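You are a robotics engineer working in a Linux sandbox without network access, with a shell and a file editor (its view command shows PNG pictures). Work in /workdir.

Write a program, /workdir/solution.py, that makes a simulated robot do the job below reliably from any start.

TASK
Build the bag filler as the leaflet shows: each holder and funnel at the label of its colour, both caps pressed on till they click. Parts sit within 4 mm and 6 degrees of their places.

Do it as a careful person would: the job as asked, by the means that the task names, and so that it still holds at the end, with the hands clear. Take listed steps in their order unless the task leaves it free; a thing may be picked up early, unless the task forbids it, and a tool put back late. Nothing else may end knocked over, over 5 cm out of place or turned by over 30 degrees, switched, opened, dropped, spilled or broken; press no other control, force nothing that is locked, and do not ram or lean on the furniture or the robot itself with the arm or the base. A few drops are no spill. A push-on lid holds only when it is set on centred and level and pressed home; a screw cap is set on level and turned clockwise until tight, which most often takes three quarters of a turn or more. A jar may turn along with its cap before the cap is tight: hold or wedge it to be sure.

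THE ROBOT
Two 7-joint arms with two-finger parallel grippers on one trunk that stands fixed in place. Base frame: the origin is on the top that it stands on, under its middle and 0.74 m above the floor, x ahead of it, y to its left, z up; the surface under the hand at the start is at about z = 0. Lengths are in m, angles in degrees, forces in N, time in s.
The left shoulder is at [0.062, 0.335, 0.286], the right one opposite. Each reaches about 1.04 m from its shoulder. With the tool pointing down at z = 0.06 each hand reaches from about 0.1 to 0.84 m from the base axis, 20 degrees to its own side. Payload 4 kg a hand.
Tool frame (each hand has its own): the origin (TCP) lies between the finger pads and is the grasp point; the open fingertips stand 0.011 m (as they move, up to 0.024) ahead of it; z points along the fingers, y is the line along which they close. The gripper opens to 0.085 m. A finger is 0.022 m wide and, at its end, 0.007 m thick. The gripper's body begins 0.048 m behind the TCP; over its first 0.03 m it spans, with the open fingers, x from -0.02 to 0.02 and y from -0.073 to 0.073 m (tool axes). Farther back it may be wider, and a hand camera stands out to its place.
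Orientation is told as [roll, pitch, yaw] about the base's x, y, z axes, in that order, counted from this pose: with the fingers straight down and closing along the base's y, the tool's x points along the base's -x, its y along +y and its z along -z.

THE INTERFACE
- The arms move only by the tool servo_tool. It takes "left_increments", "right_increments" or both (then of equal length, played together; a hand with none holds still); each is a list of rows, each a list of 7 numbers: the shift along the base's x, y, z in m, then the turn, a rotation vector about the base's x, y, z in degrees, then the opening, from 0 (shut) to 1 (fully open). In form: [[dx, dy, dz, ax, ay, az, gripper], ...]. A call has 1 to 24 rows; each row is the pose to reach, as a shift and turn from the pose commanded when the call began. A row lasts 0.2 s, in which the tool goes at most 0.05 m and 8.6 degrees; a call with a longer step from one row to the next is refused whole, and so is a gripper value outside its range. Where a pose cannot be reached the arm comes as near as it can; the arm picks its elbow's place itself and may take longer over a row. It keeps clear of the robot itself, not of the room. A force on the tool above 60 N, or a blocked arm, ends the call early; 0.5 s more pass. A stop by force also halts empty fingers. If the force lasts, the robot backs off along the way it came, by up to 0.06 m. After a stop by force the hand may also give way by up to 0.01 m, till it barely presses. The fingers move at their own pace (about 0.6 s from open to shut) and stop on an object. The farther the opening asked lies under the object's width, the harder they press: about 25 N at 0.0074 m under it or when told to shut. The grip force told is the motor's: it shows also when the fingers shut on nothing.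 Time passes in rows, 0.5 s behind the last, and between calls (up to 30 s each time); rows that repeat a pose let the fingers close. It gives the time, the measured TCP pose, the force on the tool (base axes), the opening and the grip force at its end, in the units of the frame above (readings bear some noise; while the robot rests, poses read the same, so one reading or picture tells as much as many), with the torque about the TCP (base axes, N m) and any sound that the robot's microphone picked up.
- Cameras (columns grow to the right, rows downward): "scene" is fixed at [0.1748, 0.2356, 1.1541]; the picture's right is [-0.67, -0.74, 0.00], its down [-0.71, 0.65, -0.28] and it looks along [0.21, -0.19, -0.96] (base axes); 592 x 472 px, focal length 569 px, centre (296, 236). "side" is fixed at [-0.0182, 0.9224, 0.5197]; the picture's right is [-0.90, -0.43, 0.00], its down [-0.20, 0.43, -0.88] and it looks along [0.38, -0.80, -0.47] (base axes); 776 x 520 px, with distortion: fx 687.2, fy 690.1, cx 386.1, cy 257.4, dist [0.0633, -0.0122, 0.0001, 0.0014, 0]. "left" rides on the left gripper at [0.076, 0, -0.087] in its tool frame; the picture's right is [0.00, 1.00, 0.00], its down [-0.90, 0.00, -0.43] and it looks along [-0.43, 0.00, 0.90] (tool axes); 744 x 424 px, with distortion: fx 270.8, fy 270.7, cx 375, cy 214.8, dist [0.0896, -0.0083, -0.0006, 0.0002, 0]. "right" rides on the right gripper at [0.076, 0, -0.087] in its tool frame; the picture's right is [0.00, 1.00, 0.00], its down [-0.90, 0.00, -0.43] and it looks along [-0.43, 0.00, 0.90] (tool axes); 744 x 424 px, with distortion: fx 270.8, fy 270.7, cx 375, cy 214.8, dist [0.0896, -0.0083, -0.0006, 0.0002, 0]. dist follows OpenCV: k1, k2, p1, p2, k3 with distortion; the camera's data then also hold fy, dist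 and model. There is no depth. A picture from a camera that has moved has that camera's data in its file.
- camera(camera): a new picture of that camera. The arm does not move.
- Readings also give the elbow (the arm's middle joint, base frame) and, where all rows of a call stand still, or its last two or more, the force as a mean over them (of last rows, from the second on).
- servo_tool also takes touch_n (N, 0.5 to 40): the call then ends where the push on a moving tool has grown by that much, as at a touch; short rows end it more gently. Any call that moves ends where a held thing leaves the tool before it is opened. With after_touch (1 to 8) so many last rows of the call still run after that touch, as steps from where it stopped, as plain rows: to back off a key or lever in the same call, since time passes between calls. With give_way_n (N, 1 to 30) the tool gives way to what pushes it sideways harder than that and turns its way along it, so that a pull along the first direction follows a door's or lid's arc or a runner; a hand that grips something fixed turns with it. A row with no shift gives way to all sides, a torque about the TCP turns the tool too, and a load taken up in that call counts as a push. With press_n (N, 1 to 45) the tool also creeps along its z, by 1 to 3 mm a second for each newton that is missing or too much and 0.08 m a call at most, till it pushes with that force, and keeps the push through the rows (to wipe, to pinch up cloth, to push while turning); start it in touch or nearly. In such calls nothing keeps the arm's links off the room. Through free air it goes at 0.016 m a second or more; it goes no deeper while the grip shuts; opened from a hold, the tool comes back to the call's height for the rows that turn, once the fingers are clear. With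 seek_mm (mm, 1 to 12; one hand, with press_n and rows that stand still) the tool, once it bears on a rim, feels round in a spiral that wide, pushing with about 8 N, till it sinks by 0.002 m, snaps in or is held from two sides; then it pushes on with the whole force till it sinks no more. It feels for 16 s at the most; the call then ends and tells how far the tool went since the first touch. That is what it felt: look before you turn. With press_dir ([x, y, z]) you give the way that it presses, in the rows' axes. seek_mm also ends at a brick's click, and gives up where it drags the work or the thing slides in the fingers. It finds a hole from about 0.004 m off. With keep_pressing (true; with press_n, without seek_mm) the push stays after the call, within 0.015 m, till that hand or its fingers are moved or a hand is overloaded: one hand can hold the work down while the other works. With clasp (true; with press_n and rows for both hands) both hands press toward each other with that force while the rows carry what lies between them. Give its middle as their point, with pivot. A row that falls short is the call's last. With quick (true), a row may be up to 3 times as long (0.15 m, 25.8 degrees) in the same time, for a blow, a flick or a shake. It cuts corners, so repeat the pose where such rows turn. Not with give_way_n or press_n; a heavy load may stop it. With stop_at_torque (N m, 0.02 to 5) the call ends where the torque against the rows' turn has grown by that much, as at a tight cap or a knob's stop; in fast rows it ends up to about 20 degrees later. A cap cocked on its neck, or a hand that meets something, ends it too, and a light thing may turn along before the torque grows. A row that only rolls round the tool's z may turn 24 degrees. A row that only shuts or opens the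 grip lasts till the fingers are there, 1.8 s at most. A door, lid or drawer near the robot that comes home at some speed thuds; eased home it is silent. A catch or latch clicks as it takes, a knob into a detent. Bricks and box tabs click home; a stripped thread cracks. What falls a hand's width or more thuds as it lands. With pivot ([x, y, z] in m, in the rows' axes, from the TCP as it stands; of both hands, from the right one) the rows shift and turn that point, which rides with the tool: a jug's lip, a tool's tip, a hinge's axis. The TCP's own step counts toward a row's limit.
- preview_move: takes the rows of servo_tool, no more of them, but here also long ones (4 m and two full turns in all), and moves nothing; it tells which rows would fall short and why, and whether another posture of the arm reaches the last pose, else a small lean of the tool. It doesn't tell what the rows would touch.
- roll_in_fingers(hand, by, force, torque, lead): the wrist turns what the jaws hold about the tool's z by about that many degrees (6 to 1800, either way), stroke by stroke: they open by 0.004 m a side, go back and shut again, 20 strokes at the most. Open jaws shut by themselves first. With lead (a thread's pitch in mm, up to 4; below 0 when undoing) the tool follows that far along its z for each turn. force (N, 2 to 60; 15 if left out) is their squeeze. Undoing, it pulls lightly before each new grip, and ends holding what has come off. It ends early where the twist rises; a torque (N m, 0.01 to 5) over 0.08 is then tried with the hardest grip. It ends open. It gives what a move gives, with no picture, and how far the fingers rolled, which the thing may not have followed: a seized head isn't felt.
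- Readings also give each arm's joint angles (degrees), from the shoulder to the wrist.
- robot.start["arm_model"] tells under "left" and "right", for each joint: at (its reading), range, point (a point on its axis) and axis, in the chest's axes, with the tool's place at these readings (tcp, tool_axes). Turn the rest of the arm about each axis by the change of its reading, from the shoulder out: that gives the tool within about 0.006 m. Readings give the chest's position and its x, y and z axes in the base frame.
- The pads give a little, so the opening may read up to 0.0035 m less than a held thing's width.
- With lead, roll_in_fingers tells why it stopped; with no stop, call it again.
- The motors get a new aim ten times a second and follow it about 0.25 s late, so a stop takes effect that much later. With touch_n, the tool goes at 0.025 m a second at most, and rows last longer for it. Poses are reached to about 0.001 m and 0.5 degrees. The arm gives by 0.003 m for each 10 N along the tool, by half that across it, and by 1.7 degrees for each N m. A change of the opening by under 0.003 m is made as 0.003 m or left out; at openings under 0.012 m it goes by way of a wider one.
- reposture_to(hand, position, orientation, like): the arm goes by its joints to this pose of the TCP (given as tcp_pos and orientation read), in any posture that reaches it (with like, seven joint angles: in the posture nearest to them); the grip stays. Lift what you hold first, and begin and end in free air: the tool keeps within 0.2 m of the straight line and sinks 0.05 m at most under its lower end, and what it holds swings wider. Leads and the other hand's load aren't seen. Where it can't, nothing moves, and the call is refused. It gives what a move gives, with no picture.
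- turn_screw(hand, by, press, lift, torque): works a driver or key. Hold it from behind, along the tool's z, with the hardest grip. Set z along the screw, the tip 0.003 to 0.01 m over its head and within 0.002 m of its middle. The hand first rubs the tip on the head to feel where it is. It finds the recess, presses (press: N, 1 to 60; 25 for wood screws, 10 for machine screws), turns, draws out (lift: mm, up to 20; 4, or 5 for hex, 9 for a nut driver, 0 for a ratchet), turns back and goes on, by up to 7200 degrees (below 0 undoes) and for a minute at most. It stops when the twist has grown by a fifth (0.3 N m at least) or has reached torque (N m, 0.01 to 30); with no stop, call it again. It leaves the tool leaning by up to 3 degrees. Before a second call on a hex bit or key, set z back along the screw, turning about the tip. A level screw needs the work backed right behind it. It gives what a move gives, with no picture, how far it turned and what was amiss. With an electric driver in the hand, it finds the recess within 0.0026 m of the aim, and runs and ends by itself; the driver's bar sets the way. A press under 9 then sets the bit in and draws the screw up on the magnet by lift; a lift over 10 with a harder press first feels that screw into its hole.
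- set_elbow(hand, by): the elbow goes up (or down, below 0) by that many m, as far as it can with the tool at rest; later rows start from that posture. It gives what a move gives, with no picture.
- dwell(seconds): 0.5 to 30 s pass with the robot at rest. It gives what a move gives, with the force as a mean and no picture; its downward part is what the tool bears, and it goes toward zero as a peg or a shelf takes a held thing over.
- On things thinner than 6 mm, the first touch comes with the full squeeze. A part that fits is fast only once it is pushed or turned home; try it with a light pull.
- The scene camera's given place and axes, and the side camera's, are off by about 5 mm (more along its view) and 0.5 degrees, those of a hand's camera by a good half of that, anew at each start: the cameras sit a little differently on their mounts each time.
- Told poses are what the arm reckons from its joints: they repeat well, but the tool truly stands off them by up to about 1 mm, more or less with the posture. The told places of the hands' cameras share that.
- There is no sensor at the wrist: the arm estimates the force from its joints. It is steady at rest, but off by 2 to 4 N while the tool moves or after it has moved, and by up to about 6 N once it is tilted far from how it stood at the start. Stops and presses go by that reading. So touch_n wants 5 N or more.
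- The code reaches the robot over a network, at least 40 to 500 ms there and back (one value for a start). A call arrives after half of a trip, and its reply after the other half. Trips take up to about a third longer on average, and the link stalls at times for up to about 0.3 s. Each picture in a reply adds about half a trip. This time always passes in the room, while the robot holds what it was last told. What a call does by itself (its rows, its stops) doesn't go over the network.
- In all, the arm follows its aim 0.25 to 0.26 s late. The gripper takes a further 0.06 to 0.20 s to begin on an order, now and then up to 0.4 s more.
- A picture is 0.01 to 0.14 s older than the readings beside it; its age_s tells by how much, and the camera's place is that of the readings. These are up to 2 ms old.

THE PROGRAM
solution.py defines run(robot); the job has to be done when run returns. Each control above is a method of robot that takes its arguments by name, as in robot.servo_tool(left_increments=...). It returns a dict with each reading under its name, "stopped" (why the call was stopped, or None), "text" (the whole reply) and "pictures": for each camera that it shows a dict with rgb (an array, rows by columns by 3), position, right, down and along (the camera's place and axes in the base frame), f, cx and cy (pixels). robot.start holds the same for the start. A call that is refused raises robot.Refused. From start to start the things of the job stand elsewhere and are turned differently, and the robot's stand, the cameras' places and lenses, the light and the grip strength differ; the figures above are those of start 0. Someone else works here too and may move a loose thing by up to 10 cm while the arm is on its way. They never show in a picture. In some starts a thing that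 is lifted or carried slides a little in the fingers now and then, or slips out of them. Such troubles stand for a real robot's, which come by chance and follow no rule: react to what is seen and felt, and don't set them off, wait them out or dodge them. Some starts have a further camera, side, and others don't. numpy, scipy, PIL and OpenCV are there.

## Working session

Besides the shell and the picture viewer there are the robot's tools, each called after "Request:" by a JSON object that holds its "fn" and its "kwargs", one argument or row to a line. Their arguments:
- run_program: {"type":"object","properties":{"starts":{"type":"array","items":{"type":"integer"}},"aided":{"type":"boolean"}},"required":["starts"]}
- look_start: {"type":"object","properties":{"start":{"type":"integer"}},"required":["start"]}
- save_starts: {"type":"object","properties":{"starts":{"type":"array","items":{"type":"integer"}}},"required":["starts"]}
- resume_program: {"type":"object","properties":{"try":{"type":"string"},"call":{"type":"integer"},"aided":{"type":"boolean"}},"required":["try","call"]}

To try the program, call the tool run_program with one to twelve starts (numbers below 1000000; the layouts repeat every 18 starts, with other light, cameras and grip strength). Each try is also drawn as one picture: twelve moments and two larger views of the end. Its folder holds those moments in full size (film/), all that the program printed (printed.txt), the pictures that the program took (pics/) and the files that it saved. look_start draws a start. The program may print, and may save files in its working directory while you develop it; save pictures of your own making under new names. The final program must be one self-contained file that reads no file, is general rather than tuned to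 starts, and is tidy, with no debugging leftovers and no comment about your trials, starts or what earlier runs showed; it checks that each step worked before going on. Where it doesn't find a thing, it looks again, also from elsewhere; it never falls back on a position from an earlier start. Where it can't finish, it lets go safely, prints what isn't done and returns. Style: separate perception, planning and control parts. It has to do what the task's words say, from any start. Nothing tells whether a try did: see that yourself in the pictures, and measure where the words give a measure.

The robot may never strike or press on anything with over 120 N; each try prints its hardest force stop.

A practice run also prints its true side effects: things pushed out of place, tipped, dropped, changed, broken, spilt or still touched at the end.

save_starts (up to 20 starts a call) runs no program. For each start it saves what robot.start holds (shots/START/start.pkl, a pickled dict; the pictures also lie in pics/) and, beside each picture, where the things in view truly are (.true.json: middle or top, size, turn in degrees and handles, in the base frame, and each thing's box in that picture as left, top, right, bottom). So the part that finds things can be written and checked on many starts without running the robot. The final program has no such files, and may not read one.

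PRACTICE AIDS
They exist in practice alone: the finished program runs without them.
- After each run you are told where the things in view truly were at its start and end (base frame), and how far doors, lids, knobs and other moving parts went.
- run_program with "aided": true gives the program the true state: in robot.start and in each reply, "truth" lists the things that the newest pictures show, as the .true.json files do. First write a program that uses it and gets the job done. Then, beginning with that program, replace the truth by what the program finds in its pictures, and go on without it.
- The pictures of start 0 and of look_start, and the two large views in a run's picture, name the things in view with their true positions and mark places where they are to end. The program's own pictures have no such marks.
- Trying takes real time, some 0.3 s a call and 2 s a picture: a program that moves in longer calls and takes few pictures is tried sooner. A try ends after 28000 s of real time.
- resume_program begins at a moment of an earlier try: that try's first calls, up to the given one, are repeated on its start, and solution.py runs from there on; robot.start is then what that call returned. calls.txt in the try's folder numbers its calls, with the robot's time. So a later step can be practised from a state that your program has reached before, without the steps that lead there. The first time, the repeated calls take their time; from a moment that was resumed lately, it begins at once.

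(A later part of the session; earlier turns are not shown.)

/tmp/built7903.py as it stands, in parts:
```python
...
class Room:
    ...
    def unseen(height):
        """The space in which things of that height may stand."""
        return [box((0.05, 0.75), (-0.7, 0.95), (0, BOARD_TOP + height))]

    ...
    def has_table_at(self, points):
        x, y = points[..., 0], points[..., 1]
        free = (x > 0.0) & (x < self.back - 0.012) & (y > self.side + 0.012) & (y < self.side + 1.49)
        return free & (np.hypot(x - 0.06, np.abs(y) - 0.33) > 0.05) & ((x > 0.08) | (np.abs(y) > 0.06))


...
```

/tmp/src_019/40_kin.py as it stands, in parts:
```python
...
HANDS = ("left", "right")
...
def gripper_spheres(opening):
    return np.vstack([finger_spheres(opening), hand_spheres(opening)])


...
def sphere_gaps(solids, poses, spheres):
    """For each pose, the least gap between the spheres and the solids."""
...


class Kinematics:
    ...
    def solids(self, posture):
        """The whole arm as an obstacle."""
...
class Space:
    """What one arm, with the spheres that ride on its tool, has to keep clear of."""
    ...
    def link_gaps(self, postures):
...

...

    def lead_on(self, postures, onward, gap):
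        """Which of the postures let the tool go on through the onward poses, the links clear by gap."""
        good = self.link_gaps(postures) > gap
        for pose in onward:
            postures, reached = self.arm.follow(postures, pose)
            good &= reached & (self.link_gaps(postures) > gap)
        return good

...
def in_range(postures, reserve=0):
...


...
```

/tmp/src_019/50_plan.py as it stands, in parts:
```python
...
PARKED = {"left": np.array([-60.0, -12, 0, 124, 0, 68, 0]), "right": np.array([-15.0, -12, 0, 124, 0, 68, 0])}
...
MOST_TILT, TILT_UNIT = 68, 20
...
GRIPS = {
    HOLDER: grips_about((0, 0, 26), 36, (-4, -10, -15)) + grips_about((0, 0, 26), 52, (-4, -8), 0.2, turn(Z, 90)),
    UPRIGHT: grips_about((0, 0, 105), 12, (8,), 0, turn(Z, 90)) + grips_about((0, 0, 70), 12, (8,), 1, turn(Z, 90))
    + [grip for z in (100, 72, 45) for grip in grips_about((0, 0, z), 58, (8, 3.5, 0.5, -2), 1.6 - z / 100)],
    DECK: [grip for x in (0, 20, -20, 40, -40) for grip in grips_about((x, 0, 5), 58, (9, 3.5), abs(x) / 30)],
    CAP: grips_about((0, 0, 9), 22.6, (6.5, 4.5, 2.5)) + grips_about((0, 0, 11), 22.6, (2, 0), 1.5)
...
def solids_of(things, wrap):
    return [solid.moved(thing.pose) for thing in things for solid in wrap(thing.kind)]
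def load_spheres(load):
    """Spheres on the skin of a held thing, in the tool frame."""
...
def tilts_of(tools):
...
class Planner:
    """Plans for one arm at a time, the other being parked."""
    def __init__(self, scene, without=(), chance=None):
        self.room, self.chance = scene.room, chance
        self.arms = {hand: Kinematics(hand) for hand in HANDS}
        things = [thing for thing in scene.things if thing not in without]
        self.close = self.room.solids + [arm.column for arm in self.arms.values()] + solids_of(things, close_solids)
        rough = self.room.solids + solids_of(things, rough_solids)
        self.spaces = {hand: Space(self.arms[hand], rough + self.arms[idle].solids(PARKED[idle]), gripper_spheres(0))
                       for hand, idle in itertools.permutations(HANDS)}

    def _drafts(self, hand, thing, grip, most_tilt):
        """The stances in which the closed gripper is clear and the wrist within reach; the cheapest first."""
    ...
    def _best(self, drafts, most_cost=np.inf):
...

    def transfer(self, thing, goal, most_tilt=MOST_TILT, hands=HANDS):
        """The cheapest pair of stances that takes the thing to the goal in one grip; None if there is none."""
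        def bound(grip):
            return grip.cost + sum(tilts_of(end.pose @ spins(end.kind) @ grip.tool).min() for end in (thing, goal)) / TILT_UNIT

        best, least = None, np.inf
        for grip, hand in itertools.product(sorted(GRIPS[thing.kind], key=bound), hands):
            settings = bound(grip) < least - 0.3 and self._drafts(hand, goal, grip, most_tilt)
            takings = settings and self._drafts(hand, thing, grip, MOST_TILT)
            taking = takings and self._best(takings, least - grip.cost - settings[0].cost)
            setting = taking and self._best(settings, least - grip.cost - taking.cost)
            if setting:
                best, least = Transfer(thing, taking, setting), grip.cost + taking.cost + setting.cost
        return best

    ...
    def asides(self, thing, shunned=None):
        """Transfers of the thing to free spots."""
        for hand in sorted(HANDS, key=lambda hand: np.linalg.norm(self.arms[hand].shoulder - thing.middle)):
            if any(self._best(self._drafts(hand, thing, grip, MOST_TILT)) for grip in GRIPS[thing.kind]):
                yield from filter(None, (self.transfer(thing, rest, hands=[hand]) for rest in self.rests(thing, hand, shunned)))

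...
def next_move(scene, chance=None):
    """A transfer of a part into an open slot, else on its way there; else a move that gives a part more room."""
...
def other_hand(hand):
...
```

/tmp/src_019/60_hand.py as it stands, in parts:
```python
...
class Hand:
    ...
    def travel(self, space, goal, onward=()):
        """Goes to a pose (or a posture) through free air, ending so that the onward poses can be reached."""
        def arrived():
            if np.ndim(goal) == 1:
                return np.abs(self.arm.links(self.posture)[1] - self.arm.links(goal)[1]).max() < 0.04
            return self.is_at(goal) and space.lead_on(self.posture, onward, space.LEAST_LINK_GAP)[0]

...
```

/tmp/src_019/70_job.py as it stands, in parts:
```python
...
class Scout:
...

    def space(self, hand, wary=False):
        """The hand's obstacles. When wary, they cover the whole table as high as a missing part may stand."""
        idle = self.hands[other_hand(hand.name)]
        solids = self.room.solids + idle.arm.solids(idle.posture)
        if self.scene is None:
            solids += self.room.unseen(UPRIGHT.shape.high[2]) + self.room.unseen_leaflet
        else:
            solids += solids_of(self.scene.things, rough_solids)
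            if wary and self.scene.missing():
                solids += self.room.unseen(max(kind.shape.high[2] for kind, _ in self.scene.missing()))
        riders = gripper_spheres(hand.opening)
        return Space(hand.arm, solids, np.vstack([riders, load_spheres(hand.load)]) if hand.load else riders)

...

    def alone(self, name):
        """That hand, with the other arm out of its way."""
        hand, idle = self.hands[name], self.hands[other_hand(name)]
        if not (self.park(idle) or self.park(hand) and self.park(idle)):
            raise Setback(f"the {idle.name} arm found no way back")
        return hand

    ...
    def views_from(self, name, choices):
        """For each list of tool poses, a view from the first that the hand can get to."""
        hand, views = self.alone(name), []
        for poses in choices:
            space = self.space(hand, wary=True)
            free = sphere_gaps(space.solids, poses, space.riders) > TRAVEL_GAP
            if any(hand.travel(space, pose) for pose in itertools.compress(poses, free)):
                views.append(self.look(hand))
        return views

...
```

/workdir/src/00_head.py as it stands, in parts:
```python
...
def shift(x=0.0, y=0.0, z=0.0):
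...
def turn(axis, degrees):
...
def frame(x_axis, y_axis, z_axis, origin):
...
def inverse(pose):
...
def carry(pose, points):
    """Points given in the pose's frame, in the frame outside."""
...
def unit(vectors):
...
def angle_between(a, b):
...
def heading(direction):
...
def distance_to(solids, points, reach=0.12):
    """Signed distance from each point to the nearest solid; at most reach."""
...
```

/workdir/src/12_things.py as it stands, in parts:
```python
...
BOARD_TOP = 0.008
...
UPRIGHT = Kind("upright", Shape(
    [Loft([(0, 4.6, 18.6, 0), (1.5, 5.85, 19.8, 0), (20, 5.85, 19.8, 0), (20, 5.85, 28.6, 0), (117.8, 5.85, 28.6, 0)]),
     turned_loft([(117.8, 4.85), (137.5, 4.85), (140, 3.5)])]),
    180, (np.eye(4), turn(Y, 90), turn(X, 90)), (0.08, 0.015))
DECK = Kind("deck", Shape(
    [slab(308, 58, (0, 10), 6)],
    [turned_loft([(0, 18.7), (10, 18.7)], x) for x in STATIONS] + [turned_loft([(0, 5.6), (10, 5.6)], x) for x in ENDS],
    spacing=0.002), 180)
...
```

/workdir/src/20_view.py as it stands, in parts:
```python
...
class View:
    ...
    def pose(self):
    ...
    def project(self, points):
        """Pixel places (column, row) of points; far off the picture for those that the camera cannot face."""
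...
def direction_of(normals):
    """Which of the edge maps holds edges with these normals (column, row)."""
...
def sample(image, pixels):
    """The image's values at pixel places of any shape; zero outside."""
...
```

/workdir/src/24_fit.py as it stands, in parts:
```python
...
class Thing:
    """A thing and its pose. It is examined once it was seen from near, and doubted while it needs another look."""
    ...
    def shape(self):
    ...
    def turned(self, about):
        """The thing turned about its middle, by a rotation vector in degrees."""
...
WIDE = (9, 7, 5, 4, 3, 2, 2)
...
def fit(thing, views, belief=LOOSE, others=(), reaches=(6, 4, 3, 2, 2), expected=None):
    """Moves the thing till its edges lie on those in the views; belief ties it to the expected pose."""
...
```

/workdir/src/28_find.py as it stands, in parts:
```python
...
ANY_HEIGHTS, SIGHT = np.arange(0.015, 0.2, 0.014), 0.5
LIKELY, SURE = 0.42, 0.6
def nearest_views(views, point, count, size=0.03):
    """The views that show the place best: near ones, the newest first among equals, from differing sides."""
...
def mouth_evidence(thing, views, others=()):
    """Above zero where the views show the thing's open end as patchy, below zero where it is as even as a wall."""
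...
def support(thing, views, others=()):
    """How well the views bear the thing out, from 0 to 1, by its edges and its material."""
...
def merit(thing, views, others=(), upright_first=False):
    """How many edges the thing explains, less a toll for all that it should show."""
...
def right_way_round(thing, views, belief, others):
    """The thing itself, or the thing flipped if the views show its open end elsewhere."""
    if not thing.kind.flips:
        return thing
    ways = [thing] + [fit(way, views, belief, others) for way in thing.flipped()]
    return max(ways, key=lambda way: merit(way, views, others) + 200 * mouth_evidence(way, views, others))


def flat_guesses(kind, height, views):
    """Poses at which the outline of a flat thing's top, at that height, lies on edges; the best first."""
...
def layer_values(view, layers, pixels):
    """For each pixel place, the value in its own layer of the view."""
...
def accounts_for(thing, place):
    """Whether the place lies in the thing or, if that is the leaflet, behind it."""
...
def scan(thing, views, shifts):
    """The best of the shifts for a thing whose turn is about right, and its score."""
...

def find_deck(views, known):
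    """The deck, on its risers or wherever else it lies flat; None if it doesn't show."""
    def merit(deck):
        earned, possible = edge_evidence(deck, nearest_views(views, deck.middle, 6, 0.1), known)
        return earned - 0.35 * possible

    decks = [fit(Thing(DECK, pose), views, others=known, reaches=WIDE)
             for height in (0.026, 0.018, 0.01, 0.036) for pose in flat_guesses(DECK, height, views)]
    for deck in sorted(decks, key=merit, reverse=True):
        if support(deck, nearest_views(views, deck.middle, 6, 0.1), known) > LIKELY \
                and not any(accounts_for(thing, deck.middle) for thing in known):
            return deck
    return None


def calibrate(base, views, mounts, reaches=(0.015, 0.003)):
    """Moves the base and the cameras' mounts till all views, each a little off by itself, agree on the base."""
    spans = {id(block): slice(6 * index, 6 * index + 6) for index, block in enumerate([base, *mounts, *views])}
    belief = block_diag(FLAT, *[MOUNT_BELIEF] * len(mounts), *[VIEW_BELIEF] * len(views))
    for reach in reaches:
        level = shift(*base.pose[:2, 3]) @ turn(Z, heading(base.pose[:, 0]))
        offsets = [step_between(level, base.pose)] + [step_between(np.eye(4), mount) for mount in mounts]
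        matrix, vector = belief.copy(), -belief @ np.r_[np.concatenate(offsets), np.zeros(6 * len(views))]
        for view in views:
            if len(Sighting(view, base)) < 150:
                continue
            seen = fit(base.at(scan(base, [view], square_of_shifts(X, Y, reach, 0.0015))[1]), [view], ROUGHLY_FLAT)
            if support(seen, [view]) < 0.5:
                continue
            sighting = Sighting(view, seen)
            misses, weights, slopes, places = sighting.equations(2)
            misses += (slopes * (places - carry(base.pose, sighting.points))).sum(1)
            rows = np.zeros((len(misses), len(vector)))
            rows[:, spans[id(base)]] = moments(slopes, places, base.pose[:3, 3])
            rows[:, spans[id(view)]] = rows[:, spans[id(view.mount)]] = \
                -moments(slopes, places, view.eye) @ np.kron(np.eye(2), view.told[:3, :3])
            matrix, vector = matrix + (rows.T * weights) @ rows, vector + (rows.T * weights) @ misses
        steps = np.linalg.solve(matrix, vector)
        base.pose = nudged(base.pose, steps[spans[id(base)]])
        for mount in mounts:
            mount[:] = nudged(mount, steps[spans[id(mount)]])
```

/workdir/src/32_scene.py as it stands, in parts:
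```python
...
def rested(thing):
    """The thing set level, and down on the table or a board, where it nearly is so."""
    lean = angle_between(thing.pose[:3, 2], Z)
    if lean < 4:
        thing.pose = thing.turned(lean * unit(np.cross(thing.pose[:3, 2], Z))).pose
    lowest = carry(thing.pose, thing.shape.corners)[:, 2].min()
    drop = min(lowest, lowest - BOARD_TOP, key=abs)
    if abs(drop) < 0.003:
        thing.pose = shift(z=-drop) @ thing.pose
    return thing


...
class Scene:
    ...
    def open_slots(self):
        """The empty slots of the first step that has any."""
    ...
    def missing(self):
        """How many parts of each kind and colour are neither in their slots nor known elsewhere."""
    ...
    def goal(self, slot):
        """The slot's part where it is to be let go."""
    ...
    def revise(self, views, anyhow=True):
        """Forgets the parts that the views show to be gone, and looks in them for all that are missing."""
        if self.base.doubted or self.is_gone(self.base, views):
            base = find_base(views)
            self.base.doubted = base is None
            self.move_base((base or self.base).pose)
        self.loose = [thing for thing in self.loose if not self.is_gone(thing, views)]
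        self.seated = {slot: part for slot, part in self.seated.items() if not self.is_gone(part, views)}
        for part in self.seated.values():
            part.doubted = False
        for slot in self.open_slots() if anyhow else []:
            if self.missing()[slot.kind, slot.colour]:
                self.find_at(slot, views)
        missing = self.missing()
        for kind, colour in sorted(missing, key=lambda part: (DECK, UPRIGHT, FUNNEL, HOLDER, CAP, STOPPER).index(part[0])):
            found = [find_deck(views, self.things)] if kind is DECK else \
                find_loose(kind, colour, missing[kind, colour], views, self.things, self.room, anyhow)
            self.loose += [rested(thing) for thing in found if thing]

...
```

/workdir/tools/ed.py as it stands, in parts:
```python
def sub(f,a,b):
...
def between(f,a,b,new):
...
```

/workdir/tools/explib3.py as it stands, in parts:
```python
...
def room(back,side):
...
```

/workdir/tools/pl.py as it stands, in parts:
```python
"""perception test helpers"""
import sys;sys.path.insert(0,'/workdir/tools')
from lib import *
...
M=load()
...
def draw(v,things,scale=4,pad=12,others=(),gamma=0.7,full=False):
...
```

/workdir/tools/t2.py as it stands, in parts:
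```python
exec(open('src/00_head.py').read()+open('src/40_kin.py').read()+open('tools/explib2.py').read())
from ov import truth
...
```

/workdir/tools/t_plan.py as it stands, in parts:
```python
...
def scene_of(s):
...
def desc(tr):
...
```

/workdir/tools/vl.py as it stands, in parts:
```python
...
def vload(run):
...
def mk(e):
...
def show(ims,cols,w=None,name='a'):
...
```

```bash
cd /workdir; python3 - <<'E'
import sys;sys.path.insert(0,'/workdir/tools')
from ed import *
sub('28_find.py',"key=lambda way: merit(way, views, others) + 200 * mouth_evidence(way, views, others))","key=lambda way: merit(way, views, others) + 200 * mouth_evidence(way, views, others) + 8 * (way is thing))")
sub('40_kin.py','''    def lead_on(self, postures, onward, gap):
        """Which of the postures let the tool go on through the onward poses, the links clear by gap."""''','''    def lead_on(self, postures, onward, gap, reserve=1.0):
        """Which of the postures let the tool go on through the onward poses, with that gap and so many degrees to spare."""''')
sub('40_kin.py',"good &= reached & (self.link_gaps(postures) > gap)","good &= reached & in_range(postures, reserve) & (self.link_gaps(postures) > gap)")
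sub('60_hand.py',"space.lead_on(self.posture, onward, space.LEAST_LINK_GAP)[0]","space.lead_on(self.posture, onward, space.LEAST_LINK_GAP, 0)[0]")
sub('50_plan.py','''        things = [thing for thing in scene.things if thing not in without]
''','''        self.things = things = [thing for thing in scene.things if thing not in without]
        self.loose = solids_of([thing for thing in scene.loose if thing not in without], close_solids)
''')
sub('50_plan.py','''    def transfer(self, thing, goal, most_tilt=MOST_TILT, hands=HANDS):
''','''    def _can_rise(self, thing):
        """Whether the thing can be lifted straight up, or lowered so, without catching on another."""
        path = carry(thing.pose, thing.shape.points[::4]) + np.arange(0, 0.16, 0.003)[:, None, None] * Z
        for other in self.things:
            if distance_to(solids_of([other], rough_solids), path[1::3], 0.01).min() < 0.01:
                depths = other.shape.depth(carry(inverse(other.pose), path)).max(1)
                if depths.max() > max(depths[0] + 0.001, -0.0015):
                    return False
        return True

    def transfer(self, thing, goal, most_tilt=MOST_TILT, hands=HANDS):
''')
sub('50_plan.py','''        best, least = None, np.inf
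        for grip, hand in''','''        occupied = distance_to(self.loose, carry(goal.pose, goal.shape.points)).min() < 0
        if occupied or not self._can_rise(goal) or not self._can_rise(thing):
            return None
        best, least = None, np.inf
        for grip, hand in''')
sub('50_plan.py','''            if any(self._best(self._drafts(hand, thing, grip, MOST_TILT)) for grip in GRIPS[thing.kind]):''','''            if self._can_rise(thing) and any(self._best(self._drafts(hand, thing, grip, MOST_TILT)) for grip in GRIPS[thing.kind]):''')
between('70_job.py','    def space(self, hand, wary=False):','    def alone(','''    def space(self, hand, unseen=()):
        """The hand's obstacles."""
        idle = self.hands[other_hand(hand.name)]
        known = solids_of(self.scene.things, rough_solids) if self.scene else self.room.unseen_leaflet
        riders = gripper_spheres(hand.opening)
        return Space(hand.arm, [*self.room.solids, *idle.arm.solids(idle.posture), *known, *unseen],
                     np.vstack([riders, load_spheres(hand.load)]) if hand.load else riders)

    def wary_space(self, hand):
        """The hand's obstacles, over the whole table as high as a missing part may stand. The hand first rises above that."""
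        kinds = [kind for kind, _ in self.scene.missing()] if self.scene else [UPRIGHT]
        if not kinds:
            return self.space(hand)
        space = self.space(hand, self.room.unseen(max(kind.shape.high[2] for kind in kinds)))
        depth = -sphere_gaps(space.solids[-1:], [hand.aim], space.riders)[0]
        if depth > 0:
            hand.travel(self.space(hand), shift(z=space.solids[-1].half[2] * 2 + 0.04 - hand.aim[2, 3]) @ hand.aim)
        return space

    def park(self, hand):
        return hand.travel(self.wary_space(hand), PARKED[hand.name])

''')
sub('70_job.py',"space = self.space(hand, wary=True)","space = self.wary_space(hand)")
E
grep -n "unseen" src/*.py; cat tools/t_plan.py | head -40; cat tools/t_drop.py | head -60
```

```text
src/30_room.py:21:    def unseen(height):
src/30_room.py:26:    def unseen_leaflet(self):
src/70_job.py:29:    def space(self, hand, unseen=()):
src/70_job.py:32:        known = solids_of(self.scene.things, rough_solids) if self.scene else self.room.unseen_leaflet
src/70_job.py:34:        return Space(hand.arm, [*self.room.solids, *idle.arm.solids(idle.posture), *known, *unseen],
src/70_job.py:42:        space = self.space(hand, self.room.unseen(max(kind.shape.high[2] for kind in kinds)))
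from t_find2 import *
def scene_of(s):
    d=pickle.load(open(f'/workdir/view/scene{s}.pkl','rb'))
    K={k.name:k for k in vars(M).values() if isinstance(k,M.Kind)};things=[M.Thing(K[n],p,c) for n,p,c in d['things']]
    sc=M.Scene.__new__(M.Scene);sc.room=M.Room(*d['room']);sc.base=things[0];sc.steps=M.leaflet_steps(M.COLOURS);sc.slots=[x for st in sc.steps for x in st]
    sc.fixtures=[t for t in things if t.kind in (*M.BOARDS,M.LEAFLET)];sc.loose=[M.rested(t) for t in things[1:] if t not in sc.fixtures];sc.seated={}
    return sc
def desc(tr):
    a,b=tr.taking,tr.setting;return f"{a.hand[0]}{M.GRIPS[a.thing.kind].index(a.grip)//24}:{M.tilts_of(a.tool):.0f}/{M.tilts_of(b.tool):.0f}"+(f" o{(a.opening-a.grip.width)*500:.0f}/{(b.opening-a.grip.width)*500:.0f}" if min(a.opening,b.opening)-a.grip.width<0.019 else '')
if __name__=='__main__':
  for s in map(int,sys.argv[1:]):
    sc=scene_of(s);out=[];T0=time.time()
    for t in sc.loose:
        if (t.kind is M.CAP and t.pose[2,2]<-0.5): t.pose=M.shift(*t.middle[:2],0.008)
    for i in range(25):
        if not sc.open_slots(): break
        t0=time.time();tr=M.next_move(sc)
        if not tr: out.append('FAIL '+sc.open_slots()[0].name);break
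        thing=tr.thing;tilt=M.angle_between(thing.pose[:3,2],M.Z);txt=desc(tr);thing.pose=tr.setting.thing.pose
        if tr.slot: sc.loose.remove(thing);sc.seated[tr.slot]=thing
        else: txt+=f'>{thing.middle[:2].round(2)}t{M.angle_between(thing.pose[:3,2],M.Z):.0f}'
        if txt[2:]!=':0/0' or time.time()-t0>3: out.append(f"{thing.kind.name[0]}{thing.colour[:1]}[{tilt:.0f}] {txt}"+(f' {time.time()-t0:.0f}s' if time.time()-t0>3 else ''))
    print('==',s,f'{time.time()-T0:.0f}s',' | '.join(out),flush=True)
"""offline: synthetic drops -> can the planner bring the part home?"""
from t_plan import *
from scipy.optimize import minimize
def settle(th,solids,rng,hold=3.0):
    P=th.shape.points;P=P[np.unique(np.round(P/0.005),axis=0,return_index=True)[1]]-th.shape.middle
    c0=th.middle;R0=th.pose[:3,:3];sol=[s for s in solids if M.distance_to([s],c0[None],0.3)[0]<0.2]
    def pose(x): return M.Rotation.from_rotvec(x[3:]/0.03).as_matrix()@R0,c0+x[:3]
    def f(x):
        R,c=pose(x);d=M.distance_to(sol,P@R.T+c,0.02);return c[2]+300*(np.minimum(d,0)**2).sum()*30+hold*(x[:2]**2).sum()
    x=minimize(f,np.r_[0,0,0,rng.normal(0,0.001,3)],method='BFGS',options=dict(maxiter=150,eps=1e-6)).x
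    R,c=pose(x);T=np.eye(4);T[:3,:3]=R;T[:3,3]=c-R@th.shape.middle;return th.at(T)
def dropped(sc,thing,slot,rng):
    pl=M.Planner(sc,[thing]);k=thing.kind;solids=pl.close
    a,b=thing.middle,sc.part_in(slot).middle
    for _ in range(2000):
        p=a+rng.uniform(0.05,1)*(b-a)+np.r_[rng.normal(0,0.035+_*0.0005,2),0]
        tip=k.tips[rng.choice(len(k.tips),p={M.HOLDER:[.3,.35,.2,.15],M.UPRIGHT:[0,.9,.1],M.CAP:[.2,.6,.2],M.FUNNEL:[0,.85,.15],M.STOPPER:[0,1,0],M.DECK:[1]}[k])]
        yaw=rng.uniform(0,360);mk=lambda p,yaw,z:thing.at(M.shift(p[0],p[1],z)@M.turn(M.Z,yaw)@k.shape.resting(tip))
        gap=lambda t:M.distance_to(solids,M.carry(t.pose,k.shape.points[::7]),0.02).min()
        z=next((z for z in np.arange(0.0005,0.04,0.002) if gap(mk(p,yaw,z))>0),None)
        if z is None: continue
        t=settle(mk(p,yaw,z),solids,rng)
        if not k.period and abs(t.pose[2,2])<0.3:
            far=rng.exponential(0.1);sg=rng.choice([-1,1]);fell=False
            for s in np.arange(0,far,0.003):
                ax=t.pose[:3,2];cur={M.STOPPER:-1/0.1,M.FUNNEL:1/0.1,M.CAP:0}[k];d=M.unit(np.cross(M.Z,ax))*sg*0.003
                n=t.at(M.shift(*d)@t.pose).turned(M.Z*np.degrees(sg*0.003*cur))
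                if gap(n.at(M.shift(z=0.0012)@n.pose))<0: break
                t=n
                if gap(t)>0.003: t=settle(t,solids,rng)
        if sc.room.has_table_at(t.middle) and gap(t)>-0.002: return t
def case(seed,kinds):
    rng=np.random.default_rng(seed);s=int(rng.integers(18));sc=scene_of(s);sc.alarms=M.Counter()
    for t in sc.loose:
        if (t.kind is M.CAP and t.pose[2,2]<-0.5): t.pose=M.shift(*t.middle[:2],0.008)
    k=kinds[seed%len(kinds)];i=[st[0].kind for st in sc.steps].index(k);slot=sc.steps[i][rng.integers(len(sc.steps[i]))]
    for sl in [x for st in sc.steps[:i+1] for x in st if x is not slot]:
        c=[t for t in sc.loose if sl.takes(t)];sc.seat(c[rng.integers(len(c))],sl)
    thing=[t for t in sc.loose if slot.takes(t)][0];thing.pose=dropped(sc,thing,slot,rng).pose
    return s,sc,thing,slot
if __name__=='__main__':
  kinds=[getattr(M,n.upper()) for n in sys.argv[1].split(',')];seeds=range(int(sys.argv[2]),int(sys.argv[3])) if len(sys.argv)==4 else map(int,sys.argv[3:]);good=n=0;tt=[]
  for seed in seeds:
    s,sc,thing,slot=case(seed,kinds);head=f"{seed} s{s} {thing.kind.name} {thing.middle.round(3).tolist()} t{M.angle_between(thing.pose[:3,2],M.Z):.0f}";out=[];t0=time.time();n+=1
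    for i in range(6):
        tr=M.next_move(sc)
        if not tr: out.append('FAIL');break
        out.append((tr.thing.kind.name[0]+'!' if tr.thing is not thing else '')+(desc(tr) if isinstance(tr,M.Transfer) else f'push{tr.hand[0]}{M.tilts_of(tr.start):.0f}{((tr.end-tr.start)[:2,3]*100).round()}'));tr.thing.pose=tr.setting.thing.pose if isinstance(tr,M.Transfer) else settle(tr.thing.at(M.shift(*(tr.end-tr.start)[:3,3]*0.9)@tr.thing.pose),M.Planner(sc,[tr.thing]).close,np.random.default_rng(0)).pose
        if getattr(tr,'slot',None): good+=1;break
    tt.append(time.time()-t0)
    if len(out)>2 or out[-1]=='FAIL' or tt[-1]>40 or 'push' in str(out): print(head,' '.join(out),f'{tt[-1]:.0f}s',flush=True)
  print(sys.argv[1],good,'of',n,'mean %.0f s'%np.mean(tt))
```

```bash
cd /workdir; python3 - <<'E'
import sys;sys.path.insert(0,'/workdir/tools')
from ed import *
between('70_job.py','    def wary_space(self, hand):','    def park(','''    def wary_space(self, hand):
        """The hand's obstacles, over the whole table as high as a missing part may stand. The hand first rises above that."""
        heights = [kind.shape.high[2] for kind, _ in self.scene.missing()] if self.scene else [UPRIGHT.shape.high[2]]
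        if not heights:
            return self.space(hand)
        depth = max(heights) + BOARD_TOP - hand.aim[2, 3]
        if depth > 0:
            hand.travel(self.space(hand), shift(z=depth + 0.04) @ hand.aim)
        return self.space(hand, self.room.unseen(max(heights)))

''')
between('28_find.py','def find_deck(','def calibrate(','''def straight_edges(view):
    """The long straight edges in a view, each as the pair of rays to its ends."""
    intrinsics = np.column_stack([np.diag([*view.focal, 0])[:, :2], [*view.centre, 1]])
    grey = cv2.undistort(cv2.cvtColor(view.rgb, cv2.COLOR_RGB2GRAY), intrinsics, np.asarray(view.lens))
    found = cv2.createLineSegmentDetector().detect(grey)[0]
    ends = np.reshape([] if found is None else found, (-1, 2, 2))
    ends = ends[np.linalg.norm(ends[:, 0] - ends[:, 1], axis=1) > 50]
    return np.insert((ends - view.centre) / view.focal, 2, 1, axis=2) @ view.pose[:3, :3].T


def crossed_edges(views):
    """The lines in the room, as pairs of ends, where a straight edge of one view may be one of another."""
    lines, edges = [np.zeros((0, 2, 3))], {view: straight_edges(view) for view in views}
    for first, second in itertools.permutations(views, 2):
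        planes = unit(np.cross(edges[second][:, 0], edges[second][:, 1]))
        slopes = np.einsum("aei,bi->abe", edges[first], planes)
        depths = (planes @ (second.eye - first.eye))[:, None] / np.where(slopes == 0, 1e-9, slopes)
        ends = first.eye + depths[..., None] * edges[first][:, None]
        near = np.linalg.norm(ends[:, :, None] - np.array([first.eye, second.eye])[:, None], axis=-1) < SIGHT
        lines.append(ends[((np.abs(slopes) > 0.1) & (depths > 0) & (np.abs(ends[..., 2] - 0.08) < 0.085) & near.all(2)).all(2)])
    return np.vstack(lines)


def unexplained_lines(views, known, count):
    """Long straight edges in the room that the views agree on and no known thing accounts for; the best first."""
    lines = crossed_edges(views)
    lengths = np.linalg.norm(lines[:, 1] - lines[:, 0], axis=1)
    points = np.linspace(lines[:, 0], lines[:, 1], 12, axis=1)
    on_known = np.max([thing.shape.depth(carry(inverse(thing.pose), points)) for thing in known], axis=0) > -0.002
    points, lengths = (values[(on_known.mean(1) < 0.4) & (np.abs(lengths - 0.19) < 0.13)] for values in (points, lengths))
    sums, counts = np.zeros(len(points)), np.full(len(points), 18.0)
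    for view in views:
        pixels = view.project(points)
        shown = (sample(view.open_pixels, pixels) > 0) & (np.linalg.norm(points - view.eye, axis=2) < SIGHT)
        normals = np.gradient(pixels, axis=1)[..., ::-1] * [1, -1]
        sums, counts = sums + (layer_values(view, direction_of(normals), pixels) * shown).sum(1), counts + shown.sum(1)
    chosen = []
    for line in points[np.argsort(-sums / counts * lengths ** 0.25)[:400]]:
        if len(chosen) < count and all(np.linalg.norm(np.cross(line - other[0], unit(other[-1] - other[0])), axis=1).max() > 0.012
                                       for other in chosen):
            chosen.append(line)
    return chosen


def decks_along(line, views):
    """The poses that fit the views best for a deck that has one of its long upper edges on the line."""
    along = unit(line[-1] - line[0])
    across = unit(np.cross(Z, along))
    on_line = frame(along, across, np.cross(along, across), line.mean(0))
    play = max(DECK.shape.high[0] - np.linalg.norm(line[-1] - line[0]) / 2, 0) + 0.006
    guesses = [Thing(DECK, on_line @ turn(X, roll) @ shift(slide, side * DECK.shape.high[1], -DECK.shape.high[2]))
               for side in (-1, 1) for roll in range(-84, 85, 12) for slide in np.arange(-play + 0.02, play + 0.02, 0.04)]
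    shifts = np.arange(-0.02, 0.021, 0.002)[:, None] * along
    return [Thing(DECK, pose) for _, pose in sorted((scan(guess, views, shifts) for guess in guesses), key=itemgetter(0))[-2:]]


def find_deck(views, known, anyhow=False):
    """The deck, on its risers or wherever else it lies flat or, if asked, leans; None if it doesn't show."""
    def near(deck):
        return nearest_views(views, deck.middle, 6, 0.1)

    def best(guesses):
        decks = [fit(deck, near(deck), others=known, reaches=WIDE) for deck in guesses]
        decks = [deck for deck in decks if support(deck, near(deck), known) > LIKELY
                 and not any(accounts_for(thing, deck.middle) for thing in known)]
        return sorted(decks, key=lambda deck: merit(deck, near(deck), known))[-1:]

    decks = best(Thing(DECK, pose) for height in (0.026, 0.018, 0.01, 0.036) for pose in flat_guesses(DECK, height, views))
    if anyhow and not any(support(deck, near(deck), known) > SURE for deck in decks):
        decks = best(decks + [deck for line in unexplained_lines(views, known, 6)
                              for deck in decks_along(line, nearest_views(views, line.mean(0), 3, 0.1))])
        for deck in decks:
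            deck.doubted = True
    return next(iter(decks), None)


''')
sub('32_scene.py','[find_deck(views, self.things)]','[find_deck(views, self.things, anyhow)]')
E
grep -n "DROPPED deck" -A22 runs/019_start15/log.txt | grep LOOK; grep -n "DROPPED deck" -A22 runs/019_start17/log.txt | grep LOOK;  grep -n "DROPPED deck" -A22 runs/019_start8/log.txt | grep LOOK; grep -n "yellow funnel would not" -A50 runs/019_start6/log.txt | grep "LOOK\|REV"|cut -c1-80
```

```text
473-   382 LOOK l view 91 views_from
475-   384 LOOK l view 92 views_from
477-   386 LOOK l view 93 views_from
485-   393 LOOK r view 94 views_from
487-   395 LOOK r view 95 views_from
489-   397 LOOK r view 96 views_from
491-   399 LOOK r view 97 views_from
445-   361 LOOK l view 83 views_from
447-   363 LOOK l view 84 views_from
449-   365 LOOK l view 85 views_from
455-   370 LOOK r view 86 views_from
457-   372 LOOK r view 87 views_from
459-   374 LOOK r view 88 views_from
557-   458 LOOK l view 107 views_from
559-   460 LOOK l view 108 views_from
561-   462 LOOK l view 109 views_from
566-   465 LOOK l view 110 take
570-   468 LOOK l view 111 _grasp
1054-   844 LOOK l view 200 _lined_up
1061-   850 LOOK l view 201 put
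1071-   859 LOOK r view 202 views_from
1079-   867 LOOK r view 203 views_from
1081-   869 LOOK r view 204 views_from
1083-   871 LOOK r view 205 views_from
1088-REVISE 4 views cpu 27 gone ['deck', 'cap', 'funnel'] new [('funnel', [0.274
1096-   879 LOOK l view 206 views_from
1100-   883 LOOK l view 207 views_from
```

```bash
cd /workdir/tools; cat > t_deck.py <<'E'
from vl import *
ims=[]
for run,idx in (('019_start15',range(91,94)),('019_start17',range(83,86)),('019_start8',range(107,110)),('019_start15',range(91,112)),('019_start17',range(83,104)),('019_start6',range(214,232))):
    E=vload(run);V=[mk(E[i]) for i in idx];known=[t for t in V[0].things if t.kind is not M.DECK]
    tr=[x for i in idx for x in E[i]['truth'] if 'deck' in x['name']][0]
    t0=time.time();L=M.unexplained_lines(V,known,6);print(run,len(V),len(M.crossed_edges(V)),'%.1fs'%(time.time()-t0),tr['centre'],tr['tilt'],tr['yaw'])
    for l in L: print('    ',l[0].round(3),l[-1].round(3))
    t0=time.time();d=M.find_deck(V,known,True)
    if d:
        n=M.nearest_views(V,d.middle,6,0.1);print('  ->',(1000*(d.middle-tr['centre'])).round(1),M.angle_between(d.pose[:3,2],M.Z).round(1),M.heading(d.pose[:,0]).round(1),M.support(d,n,known).round(2),'%.0fs'%(time.time()-t0));ims.append(draw(n[0],[d],1,others=known,full=True))
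    else: print('  none');ims.append(draw(V[0],[],1,full=True))
show(ims,2)
E
export OMP_NUM_THREADS=1; python3 t_deck.py
```

```text
019_start15 3 4418 0.7s [0.338, 0.033, 0.018] 27 -100.0
     [ 0.335 -0.116  0.035] [0.384 0.172 0.035]
     [ 0.323 -0.109  0.076] [0.361 0.108 0.075]
     [ 0.491 -0.163  0.034] [ 0.423 -0.092  0.095]
     [0.183 0.226 0.006] [0.175 0.337 0.006]
     [ 0.355 -0.082  0.071] [0.395 0.15  0.071]
     [0.396 0.086 0.089] [ 0.378 -0.016  0.091]
  -> [-1.4 -0.4 -0.8] 27.1 80.3 0.85 13s
019_start17 3 3936 0.4s [0.311, 0.076, 0.021] 20 -62.0
     [ 0.387 -0.012  0.04 ] [0.268 0.211 0.03 ]
     [ 0.346 -0.052  0.021] [0.217 0.192 0.01 ]
     [0.28  0.215 0.008] [0.335 0.095 0.027]
     [0.495 0.256 0.03 ] [0.389 0.139 0.118]
     [ 0.403 -0.034  0.05 ] [0.296 0.2   0.07 ]
     [ 0.4   -0.073  0.009] [0.3   0.198 0.075]
  -> [-0.4  0.5 -0.1] 19.8 118.1 0.88 10s
019_start8 3 3877 0.4s [0.373, 0.238, 0.01] 3 -26.0
     [0.234 0.274 0.015] [0.493 0.145 0.009]
     [0.517 0.199 0.013] [0.254 0.328 0.017]
     [0.405 0.126 0.007] [0.208 0.211 0.007]
     [0.341 0.29  0.003] [0.489 0.216 0.002]
     [0.338 0.287 0.014] [0.489 0.21  0.105]
     [0.485 0.214 0.016] [0.261 0.326 0.002]
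  -> [ 0.3 -0.8 -0.6] 3.3 153.6 0.81 4s
019_start15 21 53477 7.1s [0.338, 0.033, 0.018] 27 -100.0
     [ 0.336 -0.116  0.034] [0.384 0.167 0.034]
     [ 0.531 -0.191  0.017] [ 0.531 -0.011  0.018]
     [ 0.293 -0.06   0.008] [0.31  0.042 0.007]
     [0.183 0.228 0.005] [0.174 0.342 0.004]
     [ 0.518 -0.022  0.027] [ 0.518 -0.189  0.026]
     [ 0.49   0.517 -0.   ] [0.507 0.257 0.002]
  -> [-1.1 -0.4 -0.5] 27.2 80.2 0.83 21s
019_start17 21 54760 6.1s [0.311, 0.076, 0.021] 20 -62.0
     [ 0.387 -0.012  0.04 ] [0.268 0.211 0.03 ]
     [ 0.346 -0.052  0.021] [0.217 0.192 0.01 ]
     [ 0.194 -0.092  0.001] [ 0.479 -0.093  0.003]
     [0.522 0.288 0.007] [0.522 0.136 0.007]
     [-0.057  0.553  0.016] [0.111 0.462 0.144]
     [ 0.193 -0.283  0.014] [ 0.19  -0.159  0.007]
  -> [-0.4  0.6 -0.3] 19.9 118.1 0.85 22s
019_start6 18 43367 5.0s [0.29, 0.114, 0.139] 4 -89.0
     [ 0.531 -0.09   0.019] [0.532 0.09  0.02 ]
     [0.524 0.257 0.008] [ 0.524 -0.063  0.007]
     [0.561 0.089 0.073] [ 0.561 -0.09   0.073]
     [ 0.189 -0.295  0.006] [ 0.189 -0.095  0.006]
     [-0.079  0.276 -0.001] [-0.078  0.017  0.   ]
     [0.53  0.162 0.016] [0.539 0.253 0.032]
  -> [-391.3   62.9 -121.3] 47.7 -89.9 0.46 18s
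```

View /workdir/view/a.png

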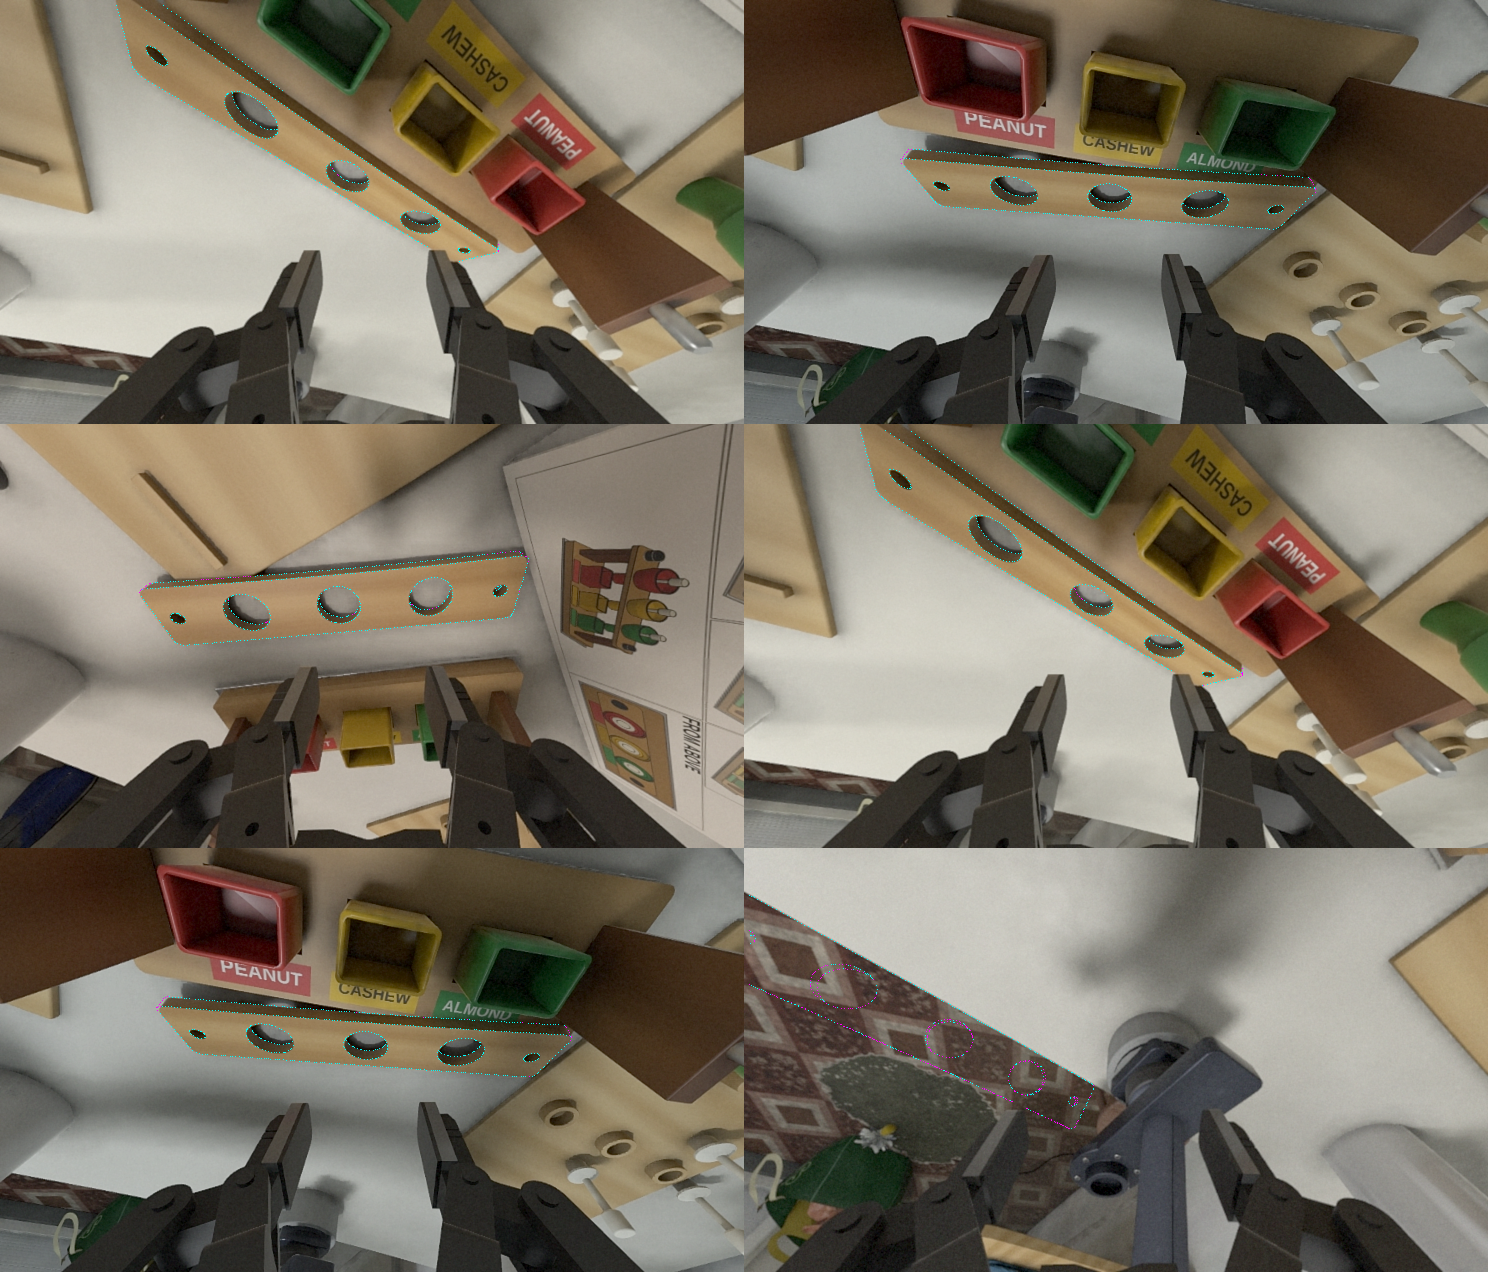

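```bash
cd /workdir; python3 - <<'E'
import sys;sys.path.insert(0,'/workdir/tools')
from ed import *
sub('28_find.py','def unexplained_lines(views, known, count):','def unexplained_lines(views, known, room, count):')
sub('28_find.py','''    lines = crossed_edges(views)
    lengths = np.linalg.norm(lines[:, 1] - lines[:, 0], axis=1)
    points = np.linspace(lines[:, 0], lines[:, 1], 12, axis=1)
    on_known = np.max([thing.shape.depth(carry(inverse(thing.pose), points)) for thing in known], axis=0) > -0.002
    points, lengths = (values[(on_known.mean(1) < 0.4) & (np.abs(lengths - 0.19) < 0.13)] for values in (points, lengths))
''','''    lines = crossed_edges(views)
    lines = lines[(np.abs(np.linalg.norm(lines[:, 1] - lines[:, 0], axis=1) - 0.19) < 0.13) & room.has_table_at(lines.mean(1))]
    points = np.linspace(lines[:, 0], lines[:, 1], 12, axis=1)
    depths = np.max([thing.shape.depth(carry(inverse(thing.pose), points)) for thing in known], axis=0)
    points = points[(depths > -0.002).mean(1) < 0.4]
    lengths = np.linalg.norm(points[:, -1] - points[:, 0], axis=1)
''')
sub('28_find.py','def find_deck(views, known, anyhow=False):','def find_deck(views, known, room, anyhow=False):')
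sub('28_find.py','unexplained_lines(views, known, 6)','unexplained_lines(views, known, room, 8)')
sub('28_find.py','''if support(deck, near(deck), known) > LIKELY
''','''if support(deck, near(deck), known) > LIKELY and room.has_table_at(deck.middle)
''')
sub('32_scene.py','[find_deck(views, self.things, anyhow)]','[find_deck(views, self.things, self.room, anyhow)]')
sub('32_scene.py','''    if lean < 4:
        thing.pose = thing.turned(lean * unit(np.cross(thing.pose[:3, 2], Z))).pose
''','''    if lean < 4 and np.ptp(thing.shape.corners[:, :2] @ thing.pose[2, :2]) < 0.005:
        thing.pose = thing.turned(lean * unit(np.cross(thing.pose[:3, 2], Z))).pose
''')
sub('50_plan.py',"58, (9, 3.5), abs(x) / 30)],","58, (9, 3.5, 1, -1), abs(x) / 30)],")
E
cd tools; cat > t_b.py <<'E'
from vl import *
from t_plan import desc
for run,idx in (('019_start15',range(91,94)),('019_start17',range(83,86)),('019_start8',range(107,110))):
    E=vload(run);V=[mk(E[i]) for i in idx];s=scene_of(E,idx[0]);s.revise(V)
    d=[t for t in s.loose if t.kind is M.DECK][0];print(run,d.middle,M.angle_between(d.pose[:3,2],M.Z),d.doubted,[x.name for x in s.open_slots()])
    t0=time.time();tr=M.next_move(s)
    print('  ',tr and (desc(tr)+str(tr.slot and tr.slot.name) if isinstance(tr,M.Transfer) else ('shove',tr.hand,M.tilts_of(tr.start),tr.start[:3,3],(tr.end-tr.start)[:3,3])),time.time()-t0,M.Planner(s,[d])._can_rise(d))
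E
export OMP_NUM_THREADS=1; python3 t_b.py; timeout 500 python3 t_plan.py 0 1 2 3 4 5 6 7 8
```

```text
019_start15 [0.33662216 0.03261062 0.01785528] 27.071164112531687 True ['deck']
   r3:27/0deck 0.3595123291015625 True
019_start17 [0.31055149 0.07653094 0.02058761] 19.84202823503984 True ['deck']
   l2:20/0deck 0.26210546493530273 True
019_start8 [0.3733282  0.23717903 0.00986625] 3.2795249223651366 False ['deck']
   l1:3/0deck 0.1907811164855957 True
== 0 9s hg[12] l0:9/15 | hr[15] r0:30/45 | cb[0] l2:30/30 | sw[0] r0:15/15 | sw[0] r0:15/15
== 1 8s cb[0] l1:15/15 | sw[0] r0:15/15
== 2 20s hr[0] r0:15/15 | cb[23] l1:23/0 | sw[0] l0:15/15 4s | sw[0] r0:15/15 6s | sw[97] r1:8/9>[ 0.42 -0.45]t96 6s | sw[96] l3:51/45
== 3 12s hr[0] r0:30/30 | cb[0] r1:15/15 | cb[0] l1:15/15 | sw[0] r0:15/15 | sw[97] r1:7/7>[ 0.37 -0.54]t96 4s | sw[96] r3:37/60
== 4 7s hr[15] r0:17/15 | sw[97] l3:37/60
== 5 25s hg[0] r0:15/15 | hr[91] r3:46/45 | fy[78] r0:18/60>[ 0.4 -0.5]t0 4s | sw[0] r0:15/15 8s | sw[0] l0:15/15 5s | sw[0] r0:15/15 3s
== 6 8s hg[13] l0:11/15 | hr[16] r0:29/45
== 7 19s hr[0] r0:15/15 | cb[0] l1:15/15 | cb[85] l1:25/60 | fy[77] r1:17/60 o10/6 | sw[0] l0:15/15 6s | sw[0] l0:15/15 5s
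== 8 23s hg[0] l0:30/30 | hr[0] r3:15/15 | cb[0] l1:15/15 | sw[0] r0:15/15 10s | sw[0] r0:15/15 7s
```

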